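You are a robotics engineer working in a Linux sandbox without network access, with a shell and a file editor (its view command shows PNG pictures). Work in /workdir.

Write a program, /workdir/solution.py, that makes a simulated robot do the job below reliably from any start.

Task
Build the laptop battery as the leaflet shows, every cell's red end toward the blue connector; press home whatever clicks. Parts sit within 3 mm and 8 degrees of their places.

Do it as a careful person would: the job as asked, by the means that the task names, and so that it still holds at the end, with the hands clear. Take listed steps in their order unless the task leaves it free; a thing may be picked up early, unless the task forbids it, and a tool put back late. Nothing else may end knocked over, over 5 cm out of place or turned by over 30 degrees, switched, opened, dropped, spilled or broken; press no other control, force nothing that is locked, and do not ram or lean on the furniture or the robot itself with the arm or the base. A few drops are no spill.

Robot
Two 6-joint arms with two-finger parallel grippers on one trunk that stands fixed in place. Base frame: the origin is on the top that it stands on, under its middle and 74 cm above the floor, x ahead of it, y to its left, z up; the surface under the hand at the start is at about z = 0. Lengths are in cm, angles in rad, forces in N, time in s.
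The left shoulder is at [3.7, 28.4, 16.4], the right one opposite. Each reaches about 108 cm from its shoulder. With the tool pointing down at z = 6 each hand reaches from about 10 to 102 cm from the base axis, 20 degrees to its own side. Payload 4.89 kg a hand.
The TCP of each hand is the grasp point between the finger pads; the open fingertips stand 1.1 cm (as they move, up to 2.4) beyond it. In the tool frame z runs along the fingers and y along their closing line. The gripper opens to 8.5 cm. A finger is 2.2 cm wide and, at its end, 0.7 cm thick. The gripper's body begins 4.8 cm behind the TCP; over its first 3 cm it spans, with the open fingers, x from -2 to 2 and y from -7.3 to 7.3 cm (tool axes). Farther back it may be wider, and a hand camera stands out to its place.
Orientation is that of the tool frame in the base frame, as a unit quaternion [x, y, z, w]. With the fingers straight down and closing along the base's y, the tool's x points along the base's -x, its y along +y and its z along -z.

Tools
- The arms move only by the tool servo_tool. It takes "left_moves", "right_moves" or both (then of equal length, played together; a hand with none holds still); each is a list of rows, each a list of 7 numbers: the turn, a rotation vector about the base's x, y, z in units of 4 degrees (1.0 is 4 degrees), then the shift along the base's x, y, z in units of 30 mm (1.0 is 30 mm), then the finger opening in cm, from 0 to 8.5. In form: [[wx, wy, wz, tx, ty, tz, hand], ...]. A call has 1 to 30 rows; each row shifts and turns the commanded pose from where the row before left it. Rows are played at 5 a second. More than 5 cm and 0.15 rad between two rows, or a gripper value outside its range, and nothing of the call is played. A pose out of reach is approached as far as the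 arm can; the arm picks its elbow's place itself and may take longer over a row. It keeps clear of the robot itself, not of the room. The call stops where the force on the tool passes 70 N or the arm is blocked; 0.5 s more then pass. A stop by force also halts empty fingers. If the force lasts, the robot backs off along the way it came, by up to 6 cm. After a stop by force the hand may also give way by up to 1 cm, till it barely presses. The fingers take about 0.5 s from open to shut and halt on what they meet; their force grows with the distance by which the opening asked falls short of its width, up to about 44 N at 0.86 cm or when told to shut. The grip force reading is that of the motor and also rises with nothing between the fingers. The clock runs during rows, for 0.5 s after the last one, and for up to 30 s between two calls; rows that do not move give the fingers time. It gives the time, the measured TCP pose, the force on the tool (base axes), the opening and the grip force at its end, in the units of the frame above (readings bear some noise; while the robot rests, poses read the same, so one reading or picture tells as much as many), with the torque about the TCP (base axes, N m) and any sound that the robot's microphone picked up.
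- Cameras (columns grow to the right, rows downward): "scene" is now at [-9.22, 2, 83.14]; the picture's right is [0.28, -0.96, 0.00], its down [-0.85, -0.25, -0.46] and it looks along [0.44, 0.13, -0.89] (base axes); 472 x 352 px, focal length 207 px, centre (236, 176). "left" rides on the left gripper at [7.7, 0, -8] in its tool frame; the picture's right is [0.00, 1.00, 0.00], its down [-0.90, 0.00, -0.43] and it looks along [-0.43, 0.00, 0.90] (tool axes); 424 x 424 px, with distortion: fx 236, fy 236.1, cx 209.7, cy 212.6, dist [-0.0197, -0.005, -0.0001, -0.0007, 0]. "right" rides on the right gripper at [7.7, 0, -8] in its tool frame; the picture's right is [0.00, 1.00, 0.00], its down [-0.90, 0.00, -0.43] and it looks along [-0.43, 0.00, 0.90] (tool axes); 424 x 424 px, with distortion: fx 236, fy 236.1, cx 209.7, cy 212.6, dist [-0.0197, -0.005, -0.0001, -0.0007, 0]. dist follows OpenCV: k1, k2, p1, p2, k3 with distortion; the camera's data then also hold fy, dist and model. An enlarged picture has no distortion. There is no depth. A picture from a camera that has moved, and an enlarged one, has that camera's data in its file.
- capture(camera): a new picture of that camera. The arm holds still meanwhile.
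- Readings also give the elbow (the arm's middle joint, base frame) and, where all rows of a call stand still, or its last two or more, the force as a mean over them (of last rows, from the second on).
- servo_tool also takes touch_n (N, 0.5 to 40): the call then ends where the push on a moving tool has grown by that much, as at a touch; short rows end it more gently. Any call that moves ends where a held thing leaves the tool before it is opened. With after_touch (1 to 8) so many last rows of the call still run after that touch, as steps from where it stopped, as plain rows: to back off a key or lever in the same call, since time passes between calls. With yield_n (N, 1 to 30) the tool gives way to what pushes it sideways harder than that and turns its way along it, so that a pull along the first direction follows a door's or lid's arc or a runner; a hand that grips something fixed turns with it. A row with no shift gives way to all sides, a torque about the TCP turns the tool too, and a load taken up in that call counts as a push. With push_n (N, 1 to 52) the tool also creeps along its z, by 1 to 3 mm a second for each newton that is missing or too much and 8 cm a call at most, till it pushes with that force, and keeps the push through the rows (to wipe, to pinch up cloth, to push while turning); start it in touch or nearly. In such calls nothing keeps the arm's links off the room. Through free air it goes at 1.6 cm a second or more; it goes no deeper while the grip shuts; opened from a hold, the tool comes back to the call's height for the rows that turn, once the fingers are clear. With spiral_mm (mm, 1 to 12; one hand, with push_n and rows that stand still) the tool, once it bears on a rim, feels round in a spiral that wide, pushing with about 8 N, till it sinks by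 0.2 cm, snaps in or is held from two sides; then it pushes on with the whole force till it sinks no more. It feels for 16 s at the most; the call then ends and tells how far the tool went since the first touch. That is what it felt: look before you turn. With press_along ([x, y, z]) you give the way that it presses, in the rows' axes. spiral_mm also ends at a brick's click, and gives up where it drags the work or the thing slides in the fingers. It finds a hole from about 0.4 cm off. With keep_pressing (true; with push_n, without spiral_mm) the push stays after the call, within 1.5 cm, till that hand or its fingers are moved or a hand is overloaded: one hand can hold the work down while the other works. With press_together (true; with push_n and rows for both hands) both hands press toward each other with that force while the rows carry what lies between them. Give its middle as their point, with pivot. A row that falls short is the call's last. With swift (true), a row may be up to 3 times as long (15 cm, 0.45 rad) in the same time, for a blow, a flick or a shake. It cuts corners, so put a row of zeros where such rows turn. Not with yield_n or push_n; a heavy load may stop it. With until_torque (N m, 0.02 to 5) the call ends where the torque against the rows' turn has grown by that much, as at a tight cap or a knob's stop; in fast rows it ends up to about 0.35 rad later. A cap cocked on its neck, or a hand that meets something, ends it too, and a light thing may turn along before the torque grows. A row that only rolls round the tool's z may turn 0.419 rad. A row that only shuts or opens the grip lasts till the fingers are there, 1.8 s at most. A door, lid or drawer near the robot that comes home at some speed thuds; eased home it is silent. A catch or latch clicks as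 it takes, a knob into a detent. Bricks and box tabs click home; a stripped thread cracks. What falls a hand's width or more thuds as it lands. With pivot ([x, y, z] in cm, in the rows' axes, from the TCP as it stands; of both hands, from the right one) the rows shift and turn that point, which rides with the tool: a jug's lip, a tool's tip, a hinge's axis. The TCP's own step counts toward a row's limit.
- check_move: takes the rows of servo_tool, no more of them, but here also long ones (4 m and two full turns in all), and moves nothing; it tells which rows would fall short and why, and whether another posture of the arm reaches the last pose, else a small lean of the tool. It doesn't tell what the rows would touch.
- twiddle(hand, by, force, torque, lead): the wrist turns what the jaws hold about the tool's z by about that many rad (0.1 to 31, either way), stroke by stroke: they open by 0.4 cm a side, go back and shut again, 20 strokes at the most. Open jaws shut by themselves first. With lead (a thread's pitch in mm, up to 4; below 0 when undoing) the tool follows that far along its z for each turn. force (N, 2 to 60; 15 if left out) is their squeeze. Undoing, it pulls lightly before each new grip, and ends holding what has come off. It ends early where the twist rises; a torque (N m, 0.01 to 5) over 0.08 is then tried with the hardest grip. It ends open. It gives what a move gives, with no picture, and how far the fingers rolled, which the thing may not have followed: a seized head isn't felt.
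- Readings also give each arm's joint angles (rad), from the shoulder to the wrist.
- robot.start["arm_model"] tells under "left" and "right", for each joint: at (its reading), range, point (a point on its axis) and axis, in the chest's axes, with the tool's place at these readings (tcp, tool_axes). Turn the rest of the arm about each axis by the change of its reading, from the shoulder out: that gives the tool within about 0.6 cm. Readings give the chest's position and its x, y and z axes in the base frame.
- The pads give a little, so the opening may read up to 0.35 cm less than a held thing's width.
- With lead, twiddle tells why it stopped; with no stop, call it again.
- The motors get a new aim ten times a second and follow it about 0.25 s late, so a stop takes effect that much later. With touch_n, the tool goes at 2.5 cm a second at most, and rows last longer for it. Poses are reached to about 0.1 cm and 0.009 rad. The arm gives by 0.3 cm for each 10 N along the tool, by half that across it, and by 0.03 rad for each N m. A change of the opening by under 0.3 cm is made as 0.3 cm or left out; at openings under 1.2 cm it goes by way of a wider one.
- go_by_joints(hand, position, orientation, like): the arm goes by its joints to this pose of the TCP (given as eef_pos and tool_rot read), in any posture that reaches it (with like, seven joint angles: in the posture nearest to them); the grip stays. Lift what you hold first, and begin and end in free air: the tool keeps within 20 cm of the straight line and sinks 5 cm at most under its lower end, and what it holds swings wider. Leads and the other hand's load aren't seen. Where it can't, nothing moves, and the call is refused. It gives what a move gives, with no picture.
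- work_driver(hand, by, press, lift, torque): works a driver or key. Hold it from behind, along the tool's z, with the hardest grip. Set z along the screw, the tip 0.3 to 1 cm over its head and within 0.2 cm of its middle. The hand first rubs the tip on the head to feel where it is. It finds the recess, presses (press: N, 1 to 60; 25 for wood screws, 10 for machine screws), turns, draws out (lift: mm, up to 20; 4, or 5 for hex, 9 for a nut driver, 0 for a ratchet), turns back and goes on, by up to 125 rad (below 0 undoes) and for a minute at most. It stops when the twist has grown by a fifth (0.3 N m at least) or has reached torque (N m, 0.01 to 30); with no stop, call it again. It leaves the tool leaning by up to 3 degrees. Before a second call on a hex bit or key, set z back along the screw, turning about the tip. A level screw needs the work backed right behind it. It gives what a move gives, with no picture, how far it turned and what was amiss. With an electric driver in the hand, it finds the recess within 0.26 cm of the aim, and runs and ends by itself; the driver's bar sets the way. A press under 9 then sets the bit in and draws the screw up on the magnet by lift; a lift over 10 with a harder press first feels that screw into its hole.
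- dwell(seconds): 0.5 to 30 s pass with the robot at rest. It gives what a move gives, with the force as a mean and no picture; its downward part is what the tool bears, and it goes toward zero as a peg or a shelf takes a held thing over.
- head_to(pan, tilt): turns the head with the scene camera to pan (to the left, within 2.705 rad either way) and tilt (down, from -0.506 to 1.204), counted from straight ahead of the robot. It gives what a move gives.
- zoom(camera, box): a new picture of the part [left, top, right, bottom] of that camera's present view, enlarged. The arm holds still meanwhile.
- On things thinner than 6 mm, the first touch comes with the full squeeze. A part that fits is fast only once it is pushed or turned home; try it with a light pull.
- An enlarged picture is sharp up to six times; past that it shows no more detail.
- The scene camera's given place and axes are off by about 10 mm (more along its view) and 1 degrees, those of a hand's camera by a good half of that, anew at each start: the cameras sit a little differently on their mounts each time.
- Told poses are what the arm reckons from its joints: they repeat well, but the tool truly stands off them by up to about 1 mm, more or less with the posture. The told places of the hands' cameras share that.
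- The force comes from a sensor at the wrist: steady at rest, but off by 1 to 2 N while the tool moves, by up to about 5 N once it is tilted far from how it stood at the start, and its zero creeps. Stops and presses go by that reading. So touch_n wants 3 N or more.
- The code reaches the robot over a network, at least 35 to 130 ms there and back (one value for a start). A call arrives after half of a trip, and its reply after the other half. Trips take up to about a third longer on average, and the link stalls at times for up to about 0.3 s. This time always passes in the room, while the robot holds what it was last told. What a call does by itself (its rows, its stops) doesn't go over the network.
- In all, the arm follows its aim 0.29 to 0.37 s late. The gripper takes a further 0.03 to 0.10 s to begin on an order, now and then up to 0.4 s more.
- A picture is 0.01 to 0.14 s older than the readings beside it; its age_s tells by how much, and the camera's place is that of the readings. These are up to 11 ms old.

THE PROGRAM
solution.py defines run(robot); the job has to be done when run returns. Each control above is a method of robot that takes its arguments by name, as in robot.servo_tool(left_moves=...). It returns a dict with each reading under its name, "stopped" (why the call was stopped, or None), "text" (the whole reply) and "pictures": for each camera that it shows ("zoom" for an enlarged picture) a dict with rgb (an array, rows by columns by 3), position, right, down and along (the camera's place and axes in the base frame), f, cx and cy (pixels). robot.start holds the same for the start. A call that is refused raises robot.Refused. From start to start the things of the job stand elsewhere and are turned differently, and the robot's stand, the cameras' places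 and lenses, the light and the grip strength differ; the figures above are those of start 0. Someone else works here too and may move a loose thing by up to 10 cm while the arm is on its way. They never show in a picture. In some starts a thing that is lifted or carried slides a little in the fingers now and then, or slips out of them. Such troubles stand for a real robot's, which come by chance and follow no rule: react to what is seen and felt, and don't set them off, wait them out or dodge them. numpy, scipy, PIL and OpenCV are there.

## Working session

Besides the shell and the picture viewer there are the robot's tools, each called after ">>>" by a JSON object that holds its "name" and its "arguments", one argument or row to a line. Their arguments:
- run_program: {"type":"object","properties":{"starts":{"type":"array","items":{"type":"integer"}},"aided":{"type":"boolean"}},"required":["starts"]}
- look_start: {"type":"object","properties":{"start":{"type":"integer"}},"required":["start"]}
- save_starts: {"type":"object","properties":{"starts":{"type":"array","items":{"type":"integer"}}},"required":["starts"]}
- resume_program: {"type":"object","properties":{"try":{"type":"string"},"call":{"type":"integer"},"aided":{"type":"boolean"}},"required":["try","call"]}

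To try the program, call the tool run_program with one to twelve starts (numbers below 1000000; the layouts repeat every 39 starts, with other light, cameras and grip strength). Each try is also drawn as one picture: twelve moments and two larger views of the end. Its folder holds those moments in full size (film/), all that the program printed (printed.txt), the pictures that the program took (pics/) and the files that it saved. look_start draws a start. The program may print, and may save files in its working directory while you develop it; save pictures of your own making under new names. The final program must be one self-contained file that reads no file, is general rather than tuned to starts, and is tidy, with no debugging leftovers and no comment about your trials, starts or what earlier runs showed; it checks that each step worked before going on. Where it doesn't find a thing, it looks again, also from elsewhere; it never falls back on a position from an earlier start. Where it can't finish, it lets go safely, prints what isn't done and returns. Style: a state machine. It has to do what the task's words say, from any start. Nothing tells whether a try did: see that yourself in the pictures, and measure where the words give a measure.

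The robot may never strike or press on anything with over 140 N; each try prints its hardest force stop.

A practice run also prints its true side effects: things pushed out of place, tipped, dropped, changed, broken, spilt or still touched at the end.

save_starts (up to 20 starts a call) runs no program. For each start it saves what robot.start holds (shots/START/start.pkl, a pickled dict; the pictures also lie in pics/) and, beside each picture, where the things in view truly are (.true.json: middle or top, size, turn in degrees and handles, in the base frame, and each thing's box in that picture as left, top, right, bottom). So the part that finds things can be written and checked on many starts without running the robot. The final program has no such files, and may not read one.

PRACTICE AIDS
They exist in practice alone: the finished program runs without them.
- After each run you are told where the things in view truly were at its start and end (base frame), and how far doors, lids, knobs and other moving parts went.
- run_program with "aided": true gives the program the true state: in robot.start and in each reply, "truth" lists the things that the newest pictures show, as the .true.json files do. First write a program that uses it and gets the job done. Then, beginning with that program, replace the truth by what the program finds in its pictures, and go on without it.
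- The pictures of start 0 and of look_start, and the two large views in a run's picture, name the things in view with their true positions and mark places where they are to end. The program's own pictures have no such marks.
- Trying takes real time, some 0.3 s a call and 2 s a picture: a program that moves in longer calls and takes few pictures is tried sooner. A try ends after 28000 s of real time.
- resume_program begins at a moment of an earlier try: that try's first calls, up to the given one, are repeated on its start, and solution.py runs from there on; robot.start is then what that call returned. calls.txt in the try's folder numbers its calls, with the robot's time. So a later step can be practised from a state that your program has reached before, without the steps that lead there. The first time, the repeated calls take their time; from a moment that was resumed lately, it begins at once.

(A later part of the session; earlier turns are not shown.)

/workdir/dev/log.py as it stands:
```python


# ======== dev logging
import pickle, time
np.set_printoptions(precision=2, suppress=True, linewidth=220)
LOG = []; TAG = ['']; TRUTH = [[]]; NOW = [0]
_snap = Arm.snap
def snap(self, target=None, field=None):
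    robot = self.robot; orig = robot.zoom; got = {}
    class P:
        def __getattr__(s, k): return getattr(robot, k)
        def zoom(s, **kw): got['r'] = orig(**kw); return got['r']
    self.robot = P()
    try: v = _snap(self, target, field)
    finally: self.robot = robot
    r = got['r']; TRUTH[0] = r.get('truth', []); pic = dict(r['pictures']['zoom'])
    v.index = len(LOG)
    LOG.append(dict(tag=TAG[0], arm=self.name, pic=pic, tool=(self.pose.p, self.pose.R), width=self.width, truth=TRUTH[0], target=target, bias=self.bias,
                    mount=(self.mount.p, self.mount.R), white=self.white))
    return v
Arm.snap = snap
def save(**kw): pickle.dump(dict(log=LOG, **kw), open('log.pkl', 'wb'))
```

```bash
cd /workdir && ls -la . src dev && cat build.sh && wc -l src/*.py dev/*.py
```

```text
.:
total 128
drwxr-xr-x  8 agent agent  4096 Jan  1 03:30 .
drwxr-xr-x 22 root  root   4096 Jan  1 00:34 ..
-rwxr-xr-x  1 agent agent   508 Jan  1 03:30 build.sh
drwxr-xr-x  2 agent agent  4096 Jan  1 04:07 dev
drwxr-xr-x  2 agent agent  4096 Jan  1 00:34 pics
drwxr-xr-x 30 agent agent  4096 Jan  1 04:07 runs
drwxr-xr-x 22 agent agent  4096 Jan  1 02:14 shots
-rw-r--r--  1 agent agent 90219 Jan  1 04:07 solution.py
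drwxr-xr-x  2 agent agent  4096 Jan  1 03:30 src
drwxr-xr-x  3 agent agent  4096 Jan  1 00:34 start0

dev:
total 112
drwxr-xr-x 2 agent agent 4096 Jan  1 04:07 .
drwxr-xr-x 8 agent agent 4096 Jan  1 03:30 ..
-rw-r--r-- 1 agent agent 2682 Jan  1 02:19 base.py
-rw-r--r-- 1 agent agent 3102 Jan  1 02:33 base2.py
-rw-r--r-- 1 agent agent 1803 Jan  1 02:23 calib0.py
-rw-r--r-- 1 agent agent 2169 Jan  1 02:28 calib1.py
-rw-r--r-- 1 agent agent 1253 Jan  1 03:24 dims.py
-rw-r--r-- 1 agent agent  586 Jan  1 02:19 e1.py
-rw-r--r-- 1 agent agent 3158 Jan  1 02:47 e10.py
-rw-r--r-- 1 agent agent 1624 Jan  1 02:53 e11.py
-rw-r--r-- 1 agent agent 1690 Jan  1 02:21 e2.py
-rw-r--r-- 1 agent agent  494 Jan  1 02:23 e3.py
-rw-r--r-- 1 agent agent 1403 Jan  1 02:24 e4.py
-rw-r--r-- 1 agent agent 1057 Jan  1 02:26 e5.py
-rw-r--r-- 1 agent agent 1153 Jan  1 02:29 e6.py
-rw-r--r-- 1 agent agent 1151 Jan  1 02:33 e7.py
-rw-r--r-- 1 agent agent  361 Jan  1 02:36 e8.py
-rw-r--r-- 1 agent agent 1138 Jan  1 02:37 e9.py
-rw-r--r-- 1 agent agent  928 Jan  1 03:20 log.py
-rw-r--r-- 1 agent agent 2177 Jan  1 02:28 meas.py
-rw-r--r-- 1 agent agent 1268 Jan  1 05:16 off.py
-rw-r--r-- 1 agent agent  589 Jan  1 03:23 recal.py
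-rw-r--r-- 1 agent agent 1159 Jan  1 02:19 sheet.py
-rw-r--r-- 1 agent agent 6023 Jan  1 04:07 trace.py
-rw-r--r-- 1 agent agent  407 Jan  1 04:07 x_goon.py
-rw-r--r-- 1 agent agent 2963 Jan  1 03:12 x_reach.py
-rw-r--r-- 1 agent agent 3406 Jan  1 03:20 x_survey.py

src:
total 124
drwxr-xr-x 2 agent agent  4096 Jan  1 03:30 .
drwxr-xr-x 8 agent agent  4096 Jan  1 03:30 ..
-rw-r--r-- 1 agent agent  3920 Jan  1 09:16 a_geom.py
-rw-r--r-- 1 agent agent 13310 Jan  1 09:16 b_arm.py
-rw-r--r-- 1 agent agent  9993 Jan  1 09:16 c_vision.py
-rw-r--r-- 1 agent agent  6178 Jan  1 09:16 d_shell.py
-rw-r--r-- 1 agent agent 25846 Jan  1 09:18 e_parts.py
-rw-r--r-- 1 agent agent  7676 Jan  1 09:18 f_bench.py
-rw-r--r-- 1 agent agent 37877 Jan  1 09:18 g_task.py
#!/bin/bash
cd /workdir
if [ "$1" = final ]; then cat src/*.py > solution.py; else
( cat src/*.py dev/log.py; echo "STATES='survey calibrate take_stock search choose examine pick set_aside insert press check recover leave'.split()+[s for s in ('straighten','inspect','put_back','rest') if hasattr(Assembly,s)]"; cat dev/trace.py; for f in "$@"; do cat $f; done ) > solution.py; fi
python3 -c "import ast;ast.parse(open('/workdir/solution.py').read())" && (python3 -m pyflakes solution.py 2>/dev/null | head)
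   137 src/a_geom.py
   279 src/b_arm.py
   194 src/c_vision.py
   118 src/d_shell.py
   536 src/e_parts.py
   142 src/f_bench.py
   727 src/g_task.py
    51 dev/base.py
    53 dev/base2.py
    37 dev/calib0.py
    41 dev/calib1.py
    26 dev/dims.py
    15 dev/e1.py
    52 dev/e10.py
    26 dev/e11.py
    32 dev/e2.py
    16 dev/e3.py
    28 dev/e4.py
    20 dev/e5.py
    21 dev/e6.py
    22 dev/e7.py
     8 dev/e8.py
    18 dev/e9.py
    22 dev/log.py
    42 dev/meas.py
    21 dev/off.py
    11 dev/recal.py
    19 dev/sheet.py
   118 dev/trace.py
     8 dev/x_goon.py
    58 dev/x_reach.py
    60 dev/x_survey.py
  2958 total
```

```bash
cd /workdir && cat src/a_geom.py src/b_arm.py
```

```text
"""Builds the laptop battery of the leaflet.  Lengths are in cm, forces in N, angles in degrees unless said."""
from functools import lru_cache
from itertools import product

import cv2
import numpy as np
from scipy.ndimage import map_coordinates
from scipy.optimize import least_squares
from scipy.spatial import ConvexHull
from scipy.spatial.transform import Rotation

# ---------------------------------------------------------------- geometry

X, Y, UP = np.eye(3)
DOWN = np.diag([-1.0, 1.0, -1.0])


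def vec(*values):
    return np.array(values, float)


def unit(v):
    return v / np.linalg.norm(v)


def turn(axis, degrees):
    return Rotation.from_rotvec(unit(np.asarray(axis, float)) * np.radians(degrees)).as_matrix()


def rotvec(matrix):
    return Rotation.from_matrix(matrix).as_rotvec()


def angle_between(a, b):
    return np.degrees(np.arccos(np.clip(unit(a) @ unit(b), -1, 1)))


def bearing(v):
    return np.degrees(np.arctan2(v[1], v[0]))


def square_to(v, normal):
    """The unit vector nearest to v that is square to a unit normal."""
    return unit(v - (v @ normal) * normal)


def wrap(degrees, period=360):
    return (degrees + period / 2) % period - period / 2


def axes(x, z):
    """Right-handed axes with z as given and x as near to the given one as can be."""
    z = unit(np.asarray(z, float))
    y = unit(np.cross(z, x))
    return np.column_stack([np.cross(y, z), y, z])


class Pose:
    """A place and three axes."""

    def __init__(self, p, R=np.eye(3)):
        self.p, self.R = np.array(p, float), np.array(R, float)

    def __call__(self, points):
        return np.asarray(points, float) @ self.R.T + self.p

    def __matmul__(self, other):
        return Pose(self(other.p), self.R @ other.R)

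    def local(self, points):
        return (np.asarray(points, float) - self.p) @ self.R

    def inverse(self):
        return Pose(-self.p @ self.R, self.R.T)

    def shifted(self, by):
        return Pose(self.p + by, self.R)

    def raised(self, by):
        return self.shifted(UP * by)

    def turned(self, rotation, about):
        return Pose(about + rotation @ (self.p - about), rotation @ self.R)

    def degrees_from(self, other):
        return np.degrees(np.linalg.norm(rotvec(self.R @ other.R.T)))

    def cm_from(self, other):
        return np.linalg.norm(self.p - other.p)


def flat_pose(p, yaw):
    return Pose(p, turn(UP, yaw))


def spin(axis, degrees):
    return Pose((0, 0, 0), turn(axis, degrees))


class Solid:
    """A box, or a cylinder along its own x, that the arms keep clear of."""

    def __init__(self, pose, size, cylinder=False):
        self.pose, self.half, self.cylinder = pose, np.asarray(size, float) / 2, cylinder

    def distance(self, points):
        q = np.abs(self.pose.local(np.atleast_2d(points)))
        if self.cylinder:
            q = np.column_stack([q[:, 0], np.hypot(q[:, 1], q[:, 2])]) - self.half[:2]
        else:
            q = q - self.half
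        return np.linalg.norm(np.maximum(q, 0), axis=1) + np.minimum(q.max(axis=1), 0)

    def corners(self, margin=0.0):
        return self.pose(corners(2 * (self.half + margin)))


def corners(size, middle=(0, 0, 0)):
    return np.array(list(product((-0.5, 0.5), repeat=3))) * size + middle


def bevelled(size, bevel):
    return np.vstack([corners(size - 2 * bevel * (1 - axis)) for axis in np.eye(3)])


def ring(middle, radius, a, b, count=24):
    t = np.linspace(0, 2 * np.pi, count, endpoint=False)[:, None]
    return np.asarray(middle) + radius * (np.cos(t) * a + np.sin(t) * b)


def skin(ranges, step):
    """Points all over the faces of the box that spans these ranges."""
    ticks = [np.linspace(lo, hi, int(np.ceil(abs(hi - lo) / step)) + 1) for lo, hi in ranges]
    grid = np.stack(np.meshgrid(*ticks, indexing="ij"), axis=-1)
    outside = np.ones(grid.shape[:3], bool)
    outside[1:-1, 1:-1, 1:-1] = False
    return grid[outside]


# ---------------------------------------------------------------- the arms

class Trouble(Exception):
    """A step did not work out; the state machine decides what comes next."""


CAMERA = Pose((7.7, 0, -8), turn(Y, -25.5) @ turn(UP, 90))
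OPEN = 8.5
PAD_HALF = 1.1
UPPER_ARM, FOREARM, WRIST_LINK, WRIST_TO_TCP, WRIST_OFFSET = 42.5, 39.2, 10.0, 24.2, 13.35
ROLL_RANGE = 171
TRAVEL_HEIGHT = 9.5
PALM = (((-2, 2), (-6.5, 6.5), (-7.8, -5.2)), ((-3.8, 3.8), (-4.3, 4.3), (-14, -7.8)),
        ((4, 9.6), (-2.6, 2.6), (-11.5, -7.3)), ((-5.6, -3.8), (-2.6, 2.6), (-12, -7.4)))
FINGER_BOXES = 8


def fingertip(opening):
    """How far the fingertips stand beyond the TCP."""
    return np.sqrt(32.66 - (opening / 2 - 0.53) ** 2) - 3.32


def hand_boxes(opening):
    """The fingers and then the rest of the hand as boxes, each given by its ranges along the tool's axes."""
    tip, face = fingertip(opening), opening / 2
    finger = np.array([((-PAD_HALF, PAD_HALF), (face, face + 0.68), (tip - 3.7, tip)),
                       ((-0.75, 0.75), (face + 0.68, face + 1.35), (tip - 3.2, tip - 0.6)),
                       ((-1.4, 1.4), (face + 0.3, face + 2.2), (tip - 4.8, tip - 3.2)),
                       ((-1.7, 1.7), (face + 0.3, face + 3.2), (tip - 7, tip - 4.8))])
    return np.vstack([finger, finger * [[1], [-1], [1]], PALM])


def hand_solids(tool, opening):
    return [Solid(tool @ Pose(box.mean(axis=1)), np.ptp(box, axis=1)) for box in hand_boxes(opening)]


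@lru_cache(maxsize=None)
def hand_points(opening):
    return np.vstack([skin(box, np.clip(np.ptp(box, axis=1).min() / 2, 0.35, 1.2)) for box in hand_boxes(opening)])


class Arm:
    """One arm with its gripper and its camera."""

    def __init__(self, robot, name):
        self.robot, self.name = robot, name
        self.side = 1 if name == "left" else -1
        self.base = np.add(robot.start["chest position"], robot.start["arm_model"][name]["point"][0])
        self.lens = robot.start["pictures"][name]
        self.mount, self.white, self.calibrated = Pose((0, 0, 0)), None, False
        self.offset = np.zeros(3)   # from this arm's pictures to the frame that both arms share
        self.bias = np.zeros(3)     # from its pose readings to that frame
        self.snaps = 0
        self.station = None         # the name of the place where it waits
        self.grip = None            # how it holds a part
        self.read(robot.start)
        self.aim, self.opening = self.pose, OPEN
        self.align(self.lens)

    @property
    def load(self):
        """Points of the held part, in the tool's frame."""
        return None if self.grip is None else self.grip.held(self.grip.kind.points)

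    @property
    def part_pose(self):
        return self.pose @ self.grip.held

    # readings

    def read(self, reply):
        rotation = Rotation.from_quat(reply[self.name + "_tool_rot"]).as_matrix()
        self.pose = Pose(reply[self.name + "_eef_pos"] + self.bias, rotation)
        self.width = reply[self.name + "_gripper_width"]
        self.force = np.array(reply[self.name + "_wrist_force"])
        self.snaps += any("snap" in line or "click" in line for line in reply["text"].splitlines() if line.startswith("heard"))

    def align(self, picture):
        """Brings the pose readings into line with the place that a picture tells for the camera."""
        change = picture["position"] + self.offset - self.pose(CAMERA.p)
        self.bias, self.pose, self.aim = self.bias + change, self.pose.shifted(change), self.aim.shifted(change)

    # kinematics

    def wrist(self, p, z):
        """The wrist's middle, the way that the arm points, and the way from the forearm's end to the wrist."""
        middle = p - WRIST_TO_TCP * z
        out = (middle - self.base)[:2]
        pan = np.arctan2(out[1], out[0]) + self.side * np.arcsin(min(1, WRIST_OFFSET / np.linalg.norm(out)))
        ahead = vec(np.cos(pan), np.sin(pan), 0)
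        return middle, ahead, unit(np.cross(z, np.cross(UP, ahead)))

    def roll(self, pose):
        z, x = pose.R[:, 2], -pose.R[:, 0]
        link = self.wrist(pose.p, z)[2]
        return np.degrees(np.arctan2(np.cross(x, link) @ z, link @ x))

    def posed(self, p, z, roll):
        return Pose(p, axes(-turn(-z, roll) @ self.wrist(p, z)[2], z))

    def links(self, pose):
        """Middles of balls of 5 cm radius that fill the wrist and the forearm; None if the pose is beyond reach."""
        z = pose.R[:, 2]
        middle, ahead, link = self.wrist(pose.p, z)
        joint = middle - WRIST_LINK * link
        out, up = (joint - self.base) @ ahead, joint[2] - self.base[2]
        span = np.hypot(out, up)
        if not 12 < span < UPPER_ARM + FOREARM - 0.7 or np.linalg.norm((middle - self.base)[:2]) < 22:
            return None
        lift = np.arctan2(up, out) + np.arccos((span ** 2 + UPPER_ARM ** 2 - FOREARM ** 2) / (2 * span * UPPER_ARM))
        elbow = self.base + UPPER_ARM * (np.cos(lift) * ahead + np.sin(lift) * UP)
        chain = [pose.p - 16 * z, middle, middle - 4 * z, middle + 3 * link, joint - 4 * link, joint,
                 self.base + out * ahead + up * UP, elbow]
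        return np.vstack([np.linspace(a, b, 4) for a, b in zip(chain, chain[1:])])

    def clearance(self, pose, opening, solids, load=None):
        """The least distance from the hand, its load and the arm to the solids; negative if the pose won't do."""
        balls = self.links(pose)
        if balls is None or abs(self.roll(pose)) > ROLL_RANGE:
            return -9.0
        hand = hand_points(round(opening, 1))
        points = pose(hand if load is None else np.vstack([hand, load]))
        least = 9.0
        for solid in solids:
            least = min(least, solid.distance(balls).min() - 5)
            if solid.distance(pose.p)[0] < 20:
                least = min(least, solid.distance(points).min())
        return least

    def sweep(self, a, b, step=4.0, swing=7.5):
        """Poses from a to b, with the wrist rolling the way that its range allows."""
        roll_a, roll_b = self.roll(a), self.roll(b)
        count = int(np.ceil(max(a.cm_from(b) / step, a.degrees_from(b) / swing, 1e-6)))
        plain = a.degrees_from(b) < 20 and abs(roll_b - roll_a) < 180
        rotation = rotvec(b.R @ a.R.T)
        while True:
            poses = []
            for t in np.arange(1, count + 1) / count:
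                p = a.p + (b.p - a.p) * t
                if plain:
                    poses.append(Pose(p, Rotation.from_rotvec(rotation * t).as_matrix() @ a.R))
                else:
                    z = unit(a.R[:, 2] * (1 - t) + b.R[:, 2] * t)
                    poses.append(self.posed(p, z, roll_a + (roll_b - roll_a) * t))
            widest = max(p.degrees_from(q) for p, q in zip([a] + poses, poses))
            if widest <= swing + 0.3:
                return poses
            count = int(np.ceil(count * widest / swing))

    def trail(self, start, stops, **pace):
        return [p for a, b in zip([start] + stops, stops) for p in self.sweep(a, b, **pace)]

    def rows(self, poses, opening):
        return [[float(v) for v in (*np.degrees(rotvec(b.R @ a.R.T)) / 4, *(b.p - a.p) / 3, opening)]
                for a, b in zip([self.aim] + poses, poses)]

    # planning

    def reaches(self, stops):
        """Asks the robot whether it can pass through these poses."""
        for step in (12, 20, 40):
            poses = self.trail(self.aim, stops, step=step, swing=3 * step)
            if len(poses) <= 30:
                break
        try:
            reply = self.robot.check_move(**{self.name + "_moves": self.rows(poses[:30], self.opening)})
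        except self.robot.Refused:
            return False
        return "every row is in reach" in reply["text"]

    def route(self, goal, solids, opening=OPEN, then=(), ways=()):
        """Stops on a free way to goal, from where the arm can also go on through the poses of then; or None.

        The given ways are tried before the arm's own.
        """
        start, load = self.aim, self.load
        opening = opening if self.grip is None else self.grip.width
        margin = min(1.0, *(self.clearance(end, opening, solids, load) for end in (start, goal))) - 0.05
        height = max(TRAVEL_HEIGHT, min(start.p[2], goal.p[2]))
        risen, over = (pose.raised(max(0, height - pose.p[2])) for pose in (start, goal))
        middle = self.posed(vec(31, (start.p[1] + goal.p[1]) / 2, max(height, 18)), -UP, (self.roll(start) + self.roll(goal)) / 2)
        backed = [pose.shifted(vec(min(0, 36 - pose.p[0]), 0, 3)) for pose in (risen, over)]
        refusals = 0
        for stops in (*ways, [goal], [risen, over, goal], [risen, middle, over, goal], [risen, *backed, over, goal],
                      [risen, middle, goal], [middle, goal]):
            stops = [b for a, b in zip([start] + stops, stops) if a.cm_from(b) > 0.01 or a.degrees_from(b) > 0.1] or [goal]
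            poses = self.trail(start, stops, step=2.0, swing=10)
            room = (self.clearance(p, opening, solids, load) - self.berth(p, start, goal, margin) for p in poses)
            if refusals < 2 + len(ways) and all(r >= 0 for r in room):
                if self.reaches(stops + list(then)):
                    return stops
                refusals += 1
        return None

    @staticmethod
    def berth(pose, start, goal, at_ends):
        """The room to leave round the arm: more in mid-way, where it is fast and cuts corners."""
        away = min(np.linalg.norm((pose.p - end.p)[:2]) for end in (start, goal))
        return min(1.4, at_ends + 0.2 * away)

    # moving

    def play(self, poses, **options):
        """Runs through the poses, one to a row; True if a touch ended it."""
        for first in range(0, len(poses), 30):
            batch = poses[first:first + 30]
            reply = self.robot.servo_tool(**{self.name + "_moves": self.rows(batch, self.opening)}, **options)
            self.read(reply)
            self.station = None
            stopped = reply["stopped"]
            self.aim = self.pose if stopped else batch[-1]
            if not stopped:
                continue
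            if "as much as was asked" in stopped:
                return True
            if "left the tool" in stopped:
                raise Trouble("the part slipped out of the fingers")
            raise Trouble("the %s arm was stopped: %s" % (self.name, stopped))
        return False

    def move(self, *stops, opening=None, step=4.0):
        """Goes through free air to the last stop and makes sure that it got there."""
        if opening is not None and self.grip is None:
            self.opening = opening
        goal = stops[-1]
        self.play(self.trail(self.aim, list(stops), step=step) + [goal])
        for _ in range(3):
            if self.pose.cm_from(goal) < 0.14 and self.pose.degrees_from(goal) < 0.7:
                return
            if self.pose.cm_from(goal) > 4:
                break
            self.play([goal] * 2)
            if self.pose.cm_from(goal) >= 0.14 or self.pose.degrees_from(goal) >= 0.7:
                self.aim = self.pose
                self.play(self.sweep(self.aim, goal, step=1.0) + [goal])
        self.aim = self.pose
        if self.pose.cm_from(goal) > 0.3 or self.pose.degrees_from(goal) > 1.5:
            raise Trouble("the %s arm fell short" % self.name)

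    def feel(self, goal, force=4.0, step=0.12, fast_for=0.0):
        """Creeps straight to goal, the first stretch briskly; True if it met something on the way."""
        way = goal.p - self.aim.p
        fast_for = min(fast_for, np.linalg.norm(way) - 0.05)
        poses, start = [], self.aim
        if fast_for > 0:
            start = Pose(self.aim.p + unit(way) * fast_for, goal.R)
            poses = self.sweep(self.aim, start, step=0.45)
        return self.play(poses + self.sweep(start, goal, step=step) + [goal], touch_n=force)

    def push(self, most, lowest):
        """Presses straight down, ever harder, till a catch snaps, the force is reached or the TCP is as low as told."""
        snaps = self.snaps
        for _ in range(12):
            if self.snaps > snaps or self.force[2] > most - 2 or self.pose.p[2] < lowest:
                return
            self.play([self.aim.raised(-min(0.25, 0.03 * (most - self.force[2])))])

    def set_fingers(self, opening):
        self.opening = min(OPEN, opening)
        self.play([self.aim] * 2)

    def has(self, grip):
        """Whether the fingers stand as far apart as they should in that grip."""
        return max(0.06, grip.width - 0.38) < self.width < grip.width + 0.35

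    def snap(self, target=None, field=None):
        """A picture, enlarged round target so that it spans field cm there."""
        box = [0.0, 0.0, 424.0, 424.0]
        if target is not None:
            x, y, depth = (self.pose @ CAMERA @ self.mount).local(target)
            f = self.lens["f"]
            half = np.clip(f * field / 2 / depth, 35.5, 211)
            middle = np.clip(vec(self.lens["cx"] + f * x / depth, self.lens["cy"] + f * y / depth), half, 424 - half)
            box = [float(v) for v in (*(middle - half), *(middle + half))]
        picture = self.robot.zoom(camera=self.name, box=box)["pictures"]["zoom"]
        self.align(picture)
        return View(picture, self)
```

```bash
cd /workdir && cat src/c_vision.py src/d_shell.py
```

```text
# ---------------------------------------------------------------- pictures

HUES = {"red": (3, 20, 0.40), "green": (140, 42, 0.27), "gold": (43, 13, 0.48), "blue": (218, 20, 0.42),
        "orange": (24, 9, 0.60)}


def ramp(values, middle, width):
    return np.clip((values - middle) / width + 0.5, 0, 1)


class View:
    """One picture with its camera."""

    def __init__(self, picture, arm):
        self.arm = arm
        self.told = Pose(picture["position"] + arm.offset, np.column_stack([picture[k] for k in ("right", "down", "along")]))
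        self.f, self.centre = picture["f"], vec(picture["cx"], picture["cy"])
        rgb = cv2.GaussianBlur(picture["rgb"].astype(np.float32) / 255, (0, 0), 0.7)
        if arm.white is None:
            arm.white = self.colour_cast(rgb)
        self.rgb = rgb / arm.white
        self.grey = self.rgb.mean(axis=2)
        self.hue, self.saturation, self.value = cv2.split(cv2.cvtColor(self.rgb, cv2.COLOR_RGB2HSV))
        self.maps, self.blind = {}, np.zeros(self.grey.shape, np.float32)
        self.hide(hand_solids(arm.pose, arm.width)[:FINGER_BOXES], 0.04)

    @staticmethod
    def colour_cast(rgb):
        """The colour of the pale things that fill most of a wide view."""
        pixels = rgb.reshape(-1, 3)
        top = pixels.max(axis=1)
        pale = pixels[(top > np.median(top) * 0.7) & (top < 0.98) & (pixels.min(axis=1) > 0.68 * top)]
        cast = np.mean(pale / pale.mean(axis=1, keepdims=True), axis=0) if len(pale) else np.ones(3)
        return cast.astype(np.float32)

    @property
    def camera(self):
        return self.told @ self.arm.mount

    def project(self, points):
        q = self.camera.local(points)
        return self.centre + self.f * q[..., :2] / np.maximum(q[..., 2:], 0.1)

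    def scale(self, point):
        """Pixels to the cm at a point."""
        return self.f / max(self.camera.local(point)[2], 0.1)

    def rays(self, pixels):
        q = (np.asarray(pixels, float) - self.centre) / self.f
        return np.concatenate([q, np.ones_like(q[..., :1])], axis=-1) @ self.camera.R.T

    def at_height(self, pixels, z):
        rays, origin = self.rays(pixels), self.camera.p
        return origin + rays * ((z - origin[2]) / np.minimum(rays[..., 2:], -0.05))

    def inside(self, pixels, margin=0):
        return np.all((pixels >= margin) & (pixels <= np.array(self.grey.shape[::-1]) - 1 - margin), axis=-1)

    def sample(self, image, pixels):
        return map_coordinates(image, [pixels[..., 1], pixels[..., 0]], order=1, mode="nearest")

    def tint(self, name):
        """How much each pixel has the named colour or shade."""
        if name not in self.maps:
            self.maps[name] = self.make_tint(name).astype(np.float32)
        return self.maps[name]

    def make_tint(self, name):
        if name == "cell":
            return np.minimum(1, cv2.morphologyEx(self.tint("green") + self.tint("red"), cv2.MORPH_CLOSE, np.ones((5, 5))))
        if name == "circuit":
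            hue = cv2.cvtColor(cv2.GaussianBlur(self.rgb, (0, 0), 1.2), cv2.COLOR_RGB2HSV)[..., 0]
            return self.tint("green") * (1 - 0.7 * ramp(hue, 153, 14))
        if name == "bright":
            return np.log(np.maximum(self.rgb.min(axis=2), 0.03)) * 2.2
        if name == "dark":
            return -np.minimum(self.value / np.percentile(self.value, 85), 1) * 1.8
        if name == "pale":
            shrink = 2 / self.scale(self.at_height(vec(212, 212), 1))
            small = cv2.resize(np.clip(self.grey * 200, 1, 255).astype(np.uint8), None, None, shrink, shrink, cv2.INTER_AREA)
            return self.grey * 200 / cv2.resize(cv2.medianBlur(small, 15), self.grey.shape[::-1]) * (self.saturation < 0.25)
        hue, spread, least = HUES[name]
        return ramp(spread - np.abs(wrap(self.hue - hue)), 0, 8) * ramp(self.saturation, least, 0.2) * ramp(self.value, 0.1, 0.08)

    def mask(self, tint, level, operation=cv2.MORPH_OPEN, pixels=3):
        return cv2.morphologyEx((self.tint(tint) > level).astype(np.uint8), operation, np.ones((pixels, pixels))) > 0

    def hide(self, solids, margin):
        """Marks the pixels that the solids cover as telling nothing of what is behind them."""
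        for solid in solids:
            points = solid.corners(margin)
            if self.camera.local(points)[:, 2].min() > 0.5:
                cv2.fillConvexPoly(self.blind, cv2.convexHull(self.project(points).round().astype(np.int32)), 1)

    def blobs(self, mask, z):
        """The patches of a mask as (middle, area, outline), laid on the level z."""
        count, labels, stats, middles = cv2.connectedComponentsWithStats((mask & (self.blind < 0.5)).astype(np.uint8))
        found = []
        for index in range(1, count):
            if stats[index, cv2.CC_STAT_AREA] >= 4:
                middle, across, down = self.at_height(middles[index] + [[0, 0], [1, 0], [0, 1]], z)
                area = stats[index, cv2.CC_STAT_AREA] * np.linalg.norm(np.cross(across - middle, down - middle))
                hull = cv2.convexHull(np.argwhere(labels == index)[:, ::-1].astype(np.int32))[:, 0]
                found.append((middle, area, self.at_height(hull, z)))
        return found

    def edges(self, points, pose, tint, sign, reach):
        """Spots on the outline of a convex body, their outward normals, and where the picture has its edge."""
        pixels = self.project(pose(points))
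        order = ConvexHull(pixels, qhull_options="QJ").vertices
        nexts = np.roll(order, -1)
        sides = pixels[nexts] - pixels[order]
        lengths = np.maximum(np.linalg.norm(sides, axis=1), 1e-9)
        counts = np.round(lengths / max(5, lengths.sum() / 110)).astype(int)
        counts = np.maximum(counts, (5 if len(order) <= 6 else 1) * (lengths > 2))
        index = np.repeat(np.arange(len(order)), counts)
        share = np.concatenate([np.linspace(0, 1, n + 2)[1:-1] for n in counts])[:, None]
        spots = points[order[index]] * (1 - share) + points[nexts[index]] * share
        normals = sides[index][:, ::-1] * (1, -1) / lengths[index][:, None]
        pixels = self.project(pose(spots))
        shown = self.inside(pixels, 4) & (self.sample(self.blind, pixels) < 0.5)
        spots, normals, pixels = spots[shown], normals[shown], pixels[shown]
        if not len(spots):
            return spots, normals, pixels, np.zeros(0, bool)
        span = max(2.0, reach * self.scale(pose.p))
        band = int(np.clip(span / 2, 4, 8))
        offsets = np.arange(-int(2 * span) - band, int(2 * span) + band + 1) / 2
        sums = np.cumsum(self.sample(self.tint(tint), pixels[:, None] + offsets[:, None] * normals[:, None]), axis=1)
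        steps = (2 * sums[:, band:-band] - sums[:, :-2 * band] - sums[:, 2 * band:]) / band
        steps = sign * steps if sign else np.abs(steps)
        offsets = offsets[band:-band] + 0.25
        best = np.argmax(steps * (1 - 0.35 * (offsets / span) ** 2), axis=1)
        peak = steps[np.arange(len(best)), best]
        near = np.abs(offsets - offsets[best][:, None]) <= band / 2
        weights = np.maximum(steps - 0.6 * peak[:, None], 0) * near + 1e-9 * near
        shift = (weights * offsets).sum(axis=1) / weights.sum(axis=1)
        return spots, normals, pixels + shift[:, None] * normals, peak > 0.25


LEVEL = vec(0.5, 0.5, 0.02, 0.1, 0.1, 10)


def fit(kind, start, views, spread, frame=np.eye(3), reach=0.5):
    """Moves a model till its outline lies on the edges in the views; gives the pose and the share of the outline found.

    spread tells how far the pose may be from start: in cm along, and in degrees about, the axes of frame.
    """
    spread = np.concatenate([spread[:3], np.radians(spread[3:])])
    delta, support = np.zeros(6), 0.0

    def moved(d):
        return Pose(start.p + frame @ d[:3], Rotation.from_rotvec(frame @ d[3:]).as_matrix() @ start.R)

    for span in (reach, reach, reach / 2, max(reach / 4, 0.08), 0.07):
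        pose = moved(delta)
        matches = [(view, *view.edges(points, pose, tint, sign, span))
                   for view in views for points, tint, sign in kind.outlines(view, pose)]
        matches = [m for m in matches if len(m[1])]
        if not matches:
            return start, 0.0
        found = np.concatenate([m[4] for m in matches])
        grain = np.concatenate([np.full(len(m[1]), np.hypot(0.012, 0.5 / m[0].scale(pose.p))) for m in matches])

        def misses(d):
            at = moved(d)
            return np.concatenate([((view.project(at(spots)) - edge) * normals).sum(axis=1) / view.scale(pose.p)
                                   for view, spots, normals, edge, _ in matches])

        for _ in range(4):
            miss = misses(delta)
            slopes = np.column_stack([(misses(delta + 1e-4 * e) - miss) / 1e-4 for e in np.eye(6)])
            weight = found / (1 + (miss / np.maximum(span / 3, grain)) ** 2) / (8 * grain ** 2)
            normal = slopes.T @ (slopes * weight[:, None]) + np.diag(spread ** -2.0)
            delta = delta - np.linalg.solve(normal, slopes.T @ (weight * miss) + delta / spread ** 2)
        support = np.sum(found * np.exp(-(misses(delta) / (0.03 + 2 * grain)) ** 2)) / max(len(found), 12)
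    return moved(delta), support


def triangulate(view_a, pixels_a, view_b, pixels_b):
    """Where the rays through matched pixels meet, and by how much they miss each other."""
    a, b = view_a.rays(pixels_a), view_b.rays(pixels_b)
    gap = view_b.camera.p - view_a.camera.p
    across = np.cross(a, b)
    square = (across ** 2).sum(axis=1)
    along = (np.cross(gap, b) * across).sum(axis=1) / square
    return view_a.camera.p + a * along[:, None], np.abs(across @ gap) / np.sqrt(square)


def rectangle(outline):
    """Middle, length, width and heading of the smallest rectangle round a level outline."""
    (x, y), (a, b), heading = cv2.minAreaRect(outline[:, :2].astype(np.float32))
    return vec(x, y, outline[0, 2]), max(a, b), min(a, b), heading if a >= b else heading + 90


# ---------------------------------------------------------------- the lower shell
# Its frame: the origin is under its middle, on the board; x runs toward the connector, y toward the
# protection board's channel, z up.

SHELL_SIZE = vec(24.18, 5.6, 1.0)
FLOOR = 0.2
MIDDLE_RIB = -0.25
ROWS = (0.85, -1.35)
SLOTS = (-11.175, -4.315, 2.545, 9.405)
BAYS = (-7.745, -0.885, 5.975)
PEGS = (-5.705, 1.155, 8.015)
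CROSSES = np.array([(bay + 2.64, row, FLOOR) for bay in BAYS for row in ROWS])
BOARD_SIZE, BOARD_MIDDLE = vec(68, 27, 1.0), vec(0, 0.5, -0.5)


def find_crosses(view, z, guess=None):
    """The shell's rough pose from the red plus signs on its floor, and the pixel of each one that shows whole."""
    marks = []
    for middle, area, _ in view.blobs(view.tint("red") > 0.3, z):
        if 0.06 < area < 0.6:
            marks.append(middle)
    marks, best, most = np.array(marks), None, 3.0
    for a in marks:
        for b in marks:
            if abs(np.linalg.norm(b - a) - (BAYS[1] - BAYS[0])) > 0.45:
                continue
            rotation = turn(UP, bearing(b - a))
            for cross in CROSSES[:4]:
                pose = Pose(a - rotation @ cross, rotation)
                hits = np.linalg.norm(pose(CROSSES)[:, None] - marks, axis=2).min(axis=1) < 0.4
                blank_end = view.project(pose([(u, v, 0.5) for u in (-10.2, -10.7, -11.2) for v in ROWS]))
                merit = hits.sum() - np.median(view.sample(view.value, blank_end))
                likely = hits.sum() > 4 if guess is None else pose.cm_from(guess) < 3.3 and pose.degrees_from(guess) < 15
                if likely and merit > most:
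                    best, most = pose, merit
    if best is None:
        return None, {}
    redness = np.maximum(view.rgb[..., 0] - view.rgb[..., 1] - 0.04, 0)
    rows, columns = np.indices(redness.shape)
    found = {}
    for index, cross in enumerate(best(CROSSES)):
        mark = marks[np.argmin(np.linalg.norm(marks - cross, axis=1))]
        pixel, radius = view.project(mark), 0.6 * view.scale(mark)
        if np.linalg.norm(mark - cross) < 0.4 and view.inside(pixel, radius):
            weights = redness * (np.hypot(columns - pixel[0], rows - pixel[1]) < radius)
            weights = np.minimum(weights, 0.6 * weights.max())
            pixel = vec((weights * columns).sum(), (weights * rows).sum()) / weights.sum()
            arms = view.at_height(pixel, mark[2]) + 0.26 * np.array([best.R[:, 0], -best.R[:, 0], best.R[:, 1], -best.R[:, 1]])
            if view.sample(weights, view.project(arms)).min() > 0.6 * weights.max():
                found[index] = pixel
    return best, found


def solve_mount(arm, sightings, shell):
    """Finds how the camera really sits on the hand, and the shell's pose, from the crosses in several views."""
    def unpack(q):
        return (Pose(q[:3], Rotation.from_rotvec(q[3:6]).as_matrix()),
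                Pose(shell.p + q[6:9], turn(UP, q[9]) @ shell.R))

    def misses(q):
        arm.mount, pose = unpack(q)
        seen = [(view.project(pose(CROSSES[i])) - pixel) / view.scale(pose(CROSSES[i]))
                for view, crosses in sightings for i, pixel in crosses.items()]
        return np.concatenate([np.ravel(seen), 0.02 * q[:3], 1.2 * q[3:6]])

    result = least_squares(misses, np.zeros(10), loss="soft_l1", f_scale=0.03, x_scale="jac")
    error = np.sqrt(np.mean(misses(result.x)[:-6] ** 2))
    return unpack(result.x)[1], error


LEAFLET_SIZE, LEAFLET_LEAN = vec(42, 31, 0.6), 60


def leaflet_pose(foot, yaw, lean=LEAFLET_LEAN):
    """The leaflet's frame: the origin in the middle of its lower edge, x along that edge, y up the sheet."""
    return Pose(foot, turn(UP, yaw) @ turn(X, lean))


def find_leaflet(view_a, view_b, guess):
    """The leaflet's pose, from the print on it as seen from two places; None if too little of it shows."""
    per_cm = 6
    xs, ys = np.meshgrid(np.arange(-34, 34, 1 / per_cm), np.arange(-3, 30, 1 / per_cm))
    sheet = guess(np.dstack([xs, ys, 0 * xs]))
    images, usable = [], np.ones(xs.shape, bool)
    for view in (view_a, view_b):
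        pixels = view.project(sheet)
        usable &= view.inside(pixels, 6) & (view.sample(cv2.dilate(view.blind, np.ones((15, 15))), pixels) < 0.5)
        grey = view.sample(view.grey, pixels)
        images.append(np.clip(128 + 200 * (grey / (cv2.GaussianBlur(grey, (0, 0), 12) + 0.02) - 1), 0, 255).astype(np.uint8))
    first = cv2.goodFeaturesToTrack(images[0], 500, 0.01, 5, mask=usable.astype(np.uint8))
    if first is None:
        return None
    second = cv2.calcOpticalFlowPyrLK(images[0], images[1], first, None, winSize=(15, 15), maxLevel=2)[0]
    pixels = [view.project(guess(np.column_stack([spots[:, 0] / per_cm + (-34, -3), np.zeros(len(spots))])))
              for view, spots in ((view_a, first), (view_b, second))]
    points, gaps = triangulate(view_a, pixels[0], view_b, pixels[1])
    points = points[(gaps < 0.2) & (points[:, 2] > guess.p[2] + 1.5) & (np.abs(guess.local(points)[:, 2]) < 8)]
    if len(points) < 30:
        return None
    local = guess.local(points)
    terms = np.column_stack([np.ones(len(local)), local[:, 0], local[:, 1]])
    plane = vec(np.median(local[:, 2]), 0, 0)
    for softness in (1.0, 0.3, 0.1):
        plane = least_squares(lambda q: terms @ q - local[:, 2], plane, loss="cauchy", f_scale=softness).x
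    on = points[np.abs(terms @ plane - local[:, 2]) < 0.3]
    if len(on) < 30:
        return None
    normal = guess.R @ unit(vec(-plane[1], -plane[2], 1))
    rotation = axes(np.cross(UP, normal), normal)
    middle = on.mean(axis=0)
    leaflet = Pose(middle + rotation[:, 1] * (guess.p[2] - middle[2]) / rotation[2, 1], rotation)
    xs, ys = np.meshgrid(np.arange(-32, 32, 0.2), np.arange(5, 7, 0.2))
    row = np.maximum(*(view.sample(view.grey, view.project(leaflet(np.dstack([xs, ys, 0 * xs])))) for view in (view_a, view_b)))
    drawn = np.mean(row < 0.7 * np.percentile(row, 80), axis=0)
    cover = [drawn[np.abs(xs[0] - x) < 19.8].sum() - drawn[np.abs(np.abs(xs[0] - x) - 21.3) < 1.5].sum() for x in xs[0]]
    return leaflet.shifted(rotation[:, 0] * xs[0][np.array(cover) > max(cover) - 0.5].mean())
```

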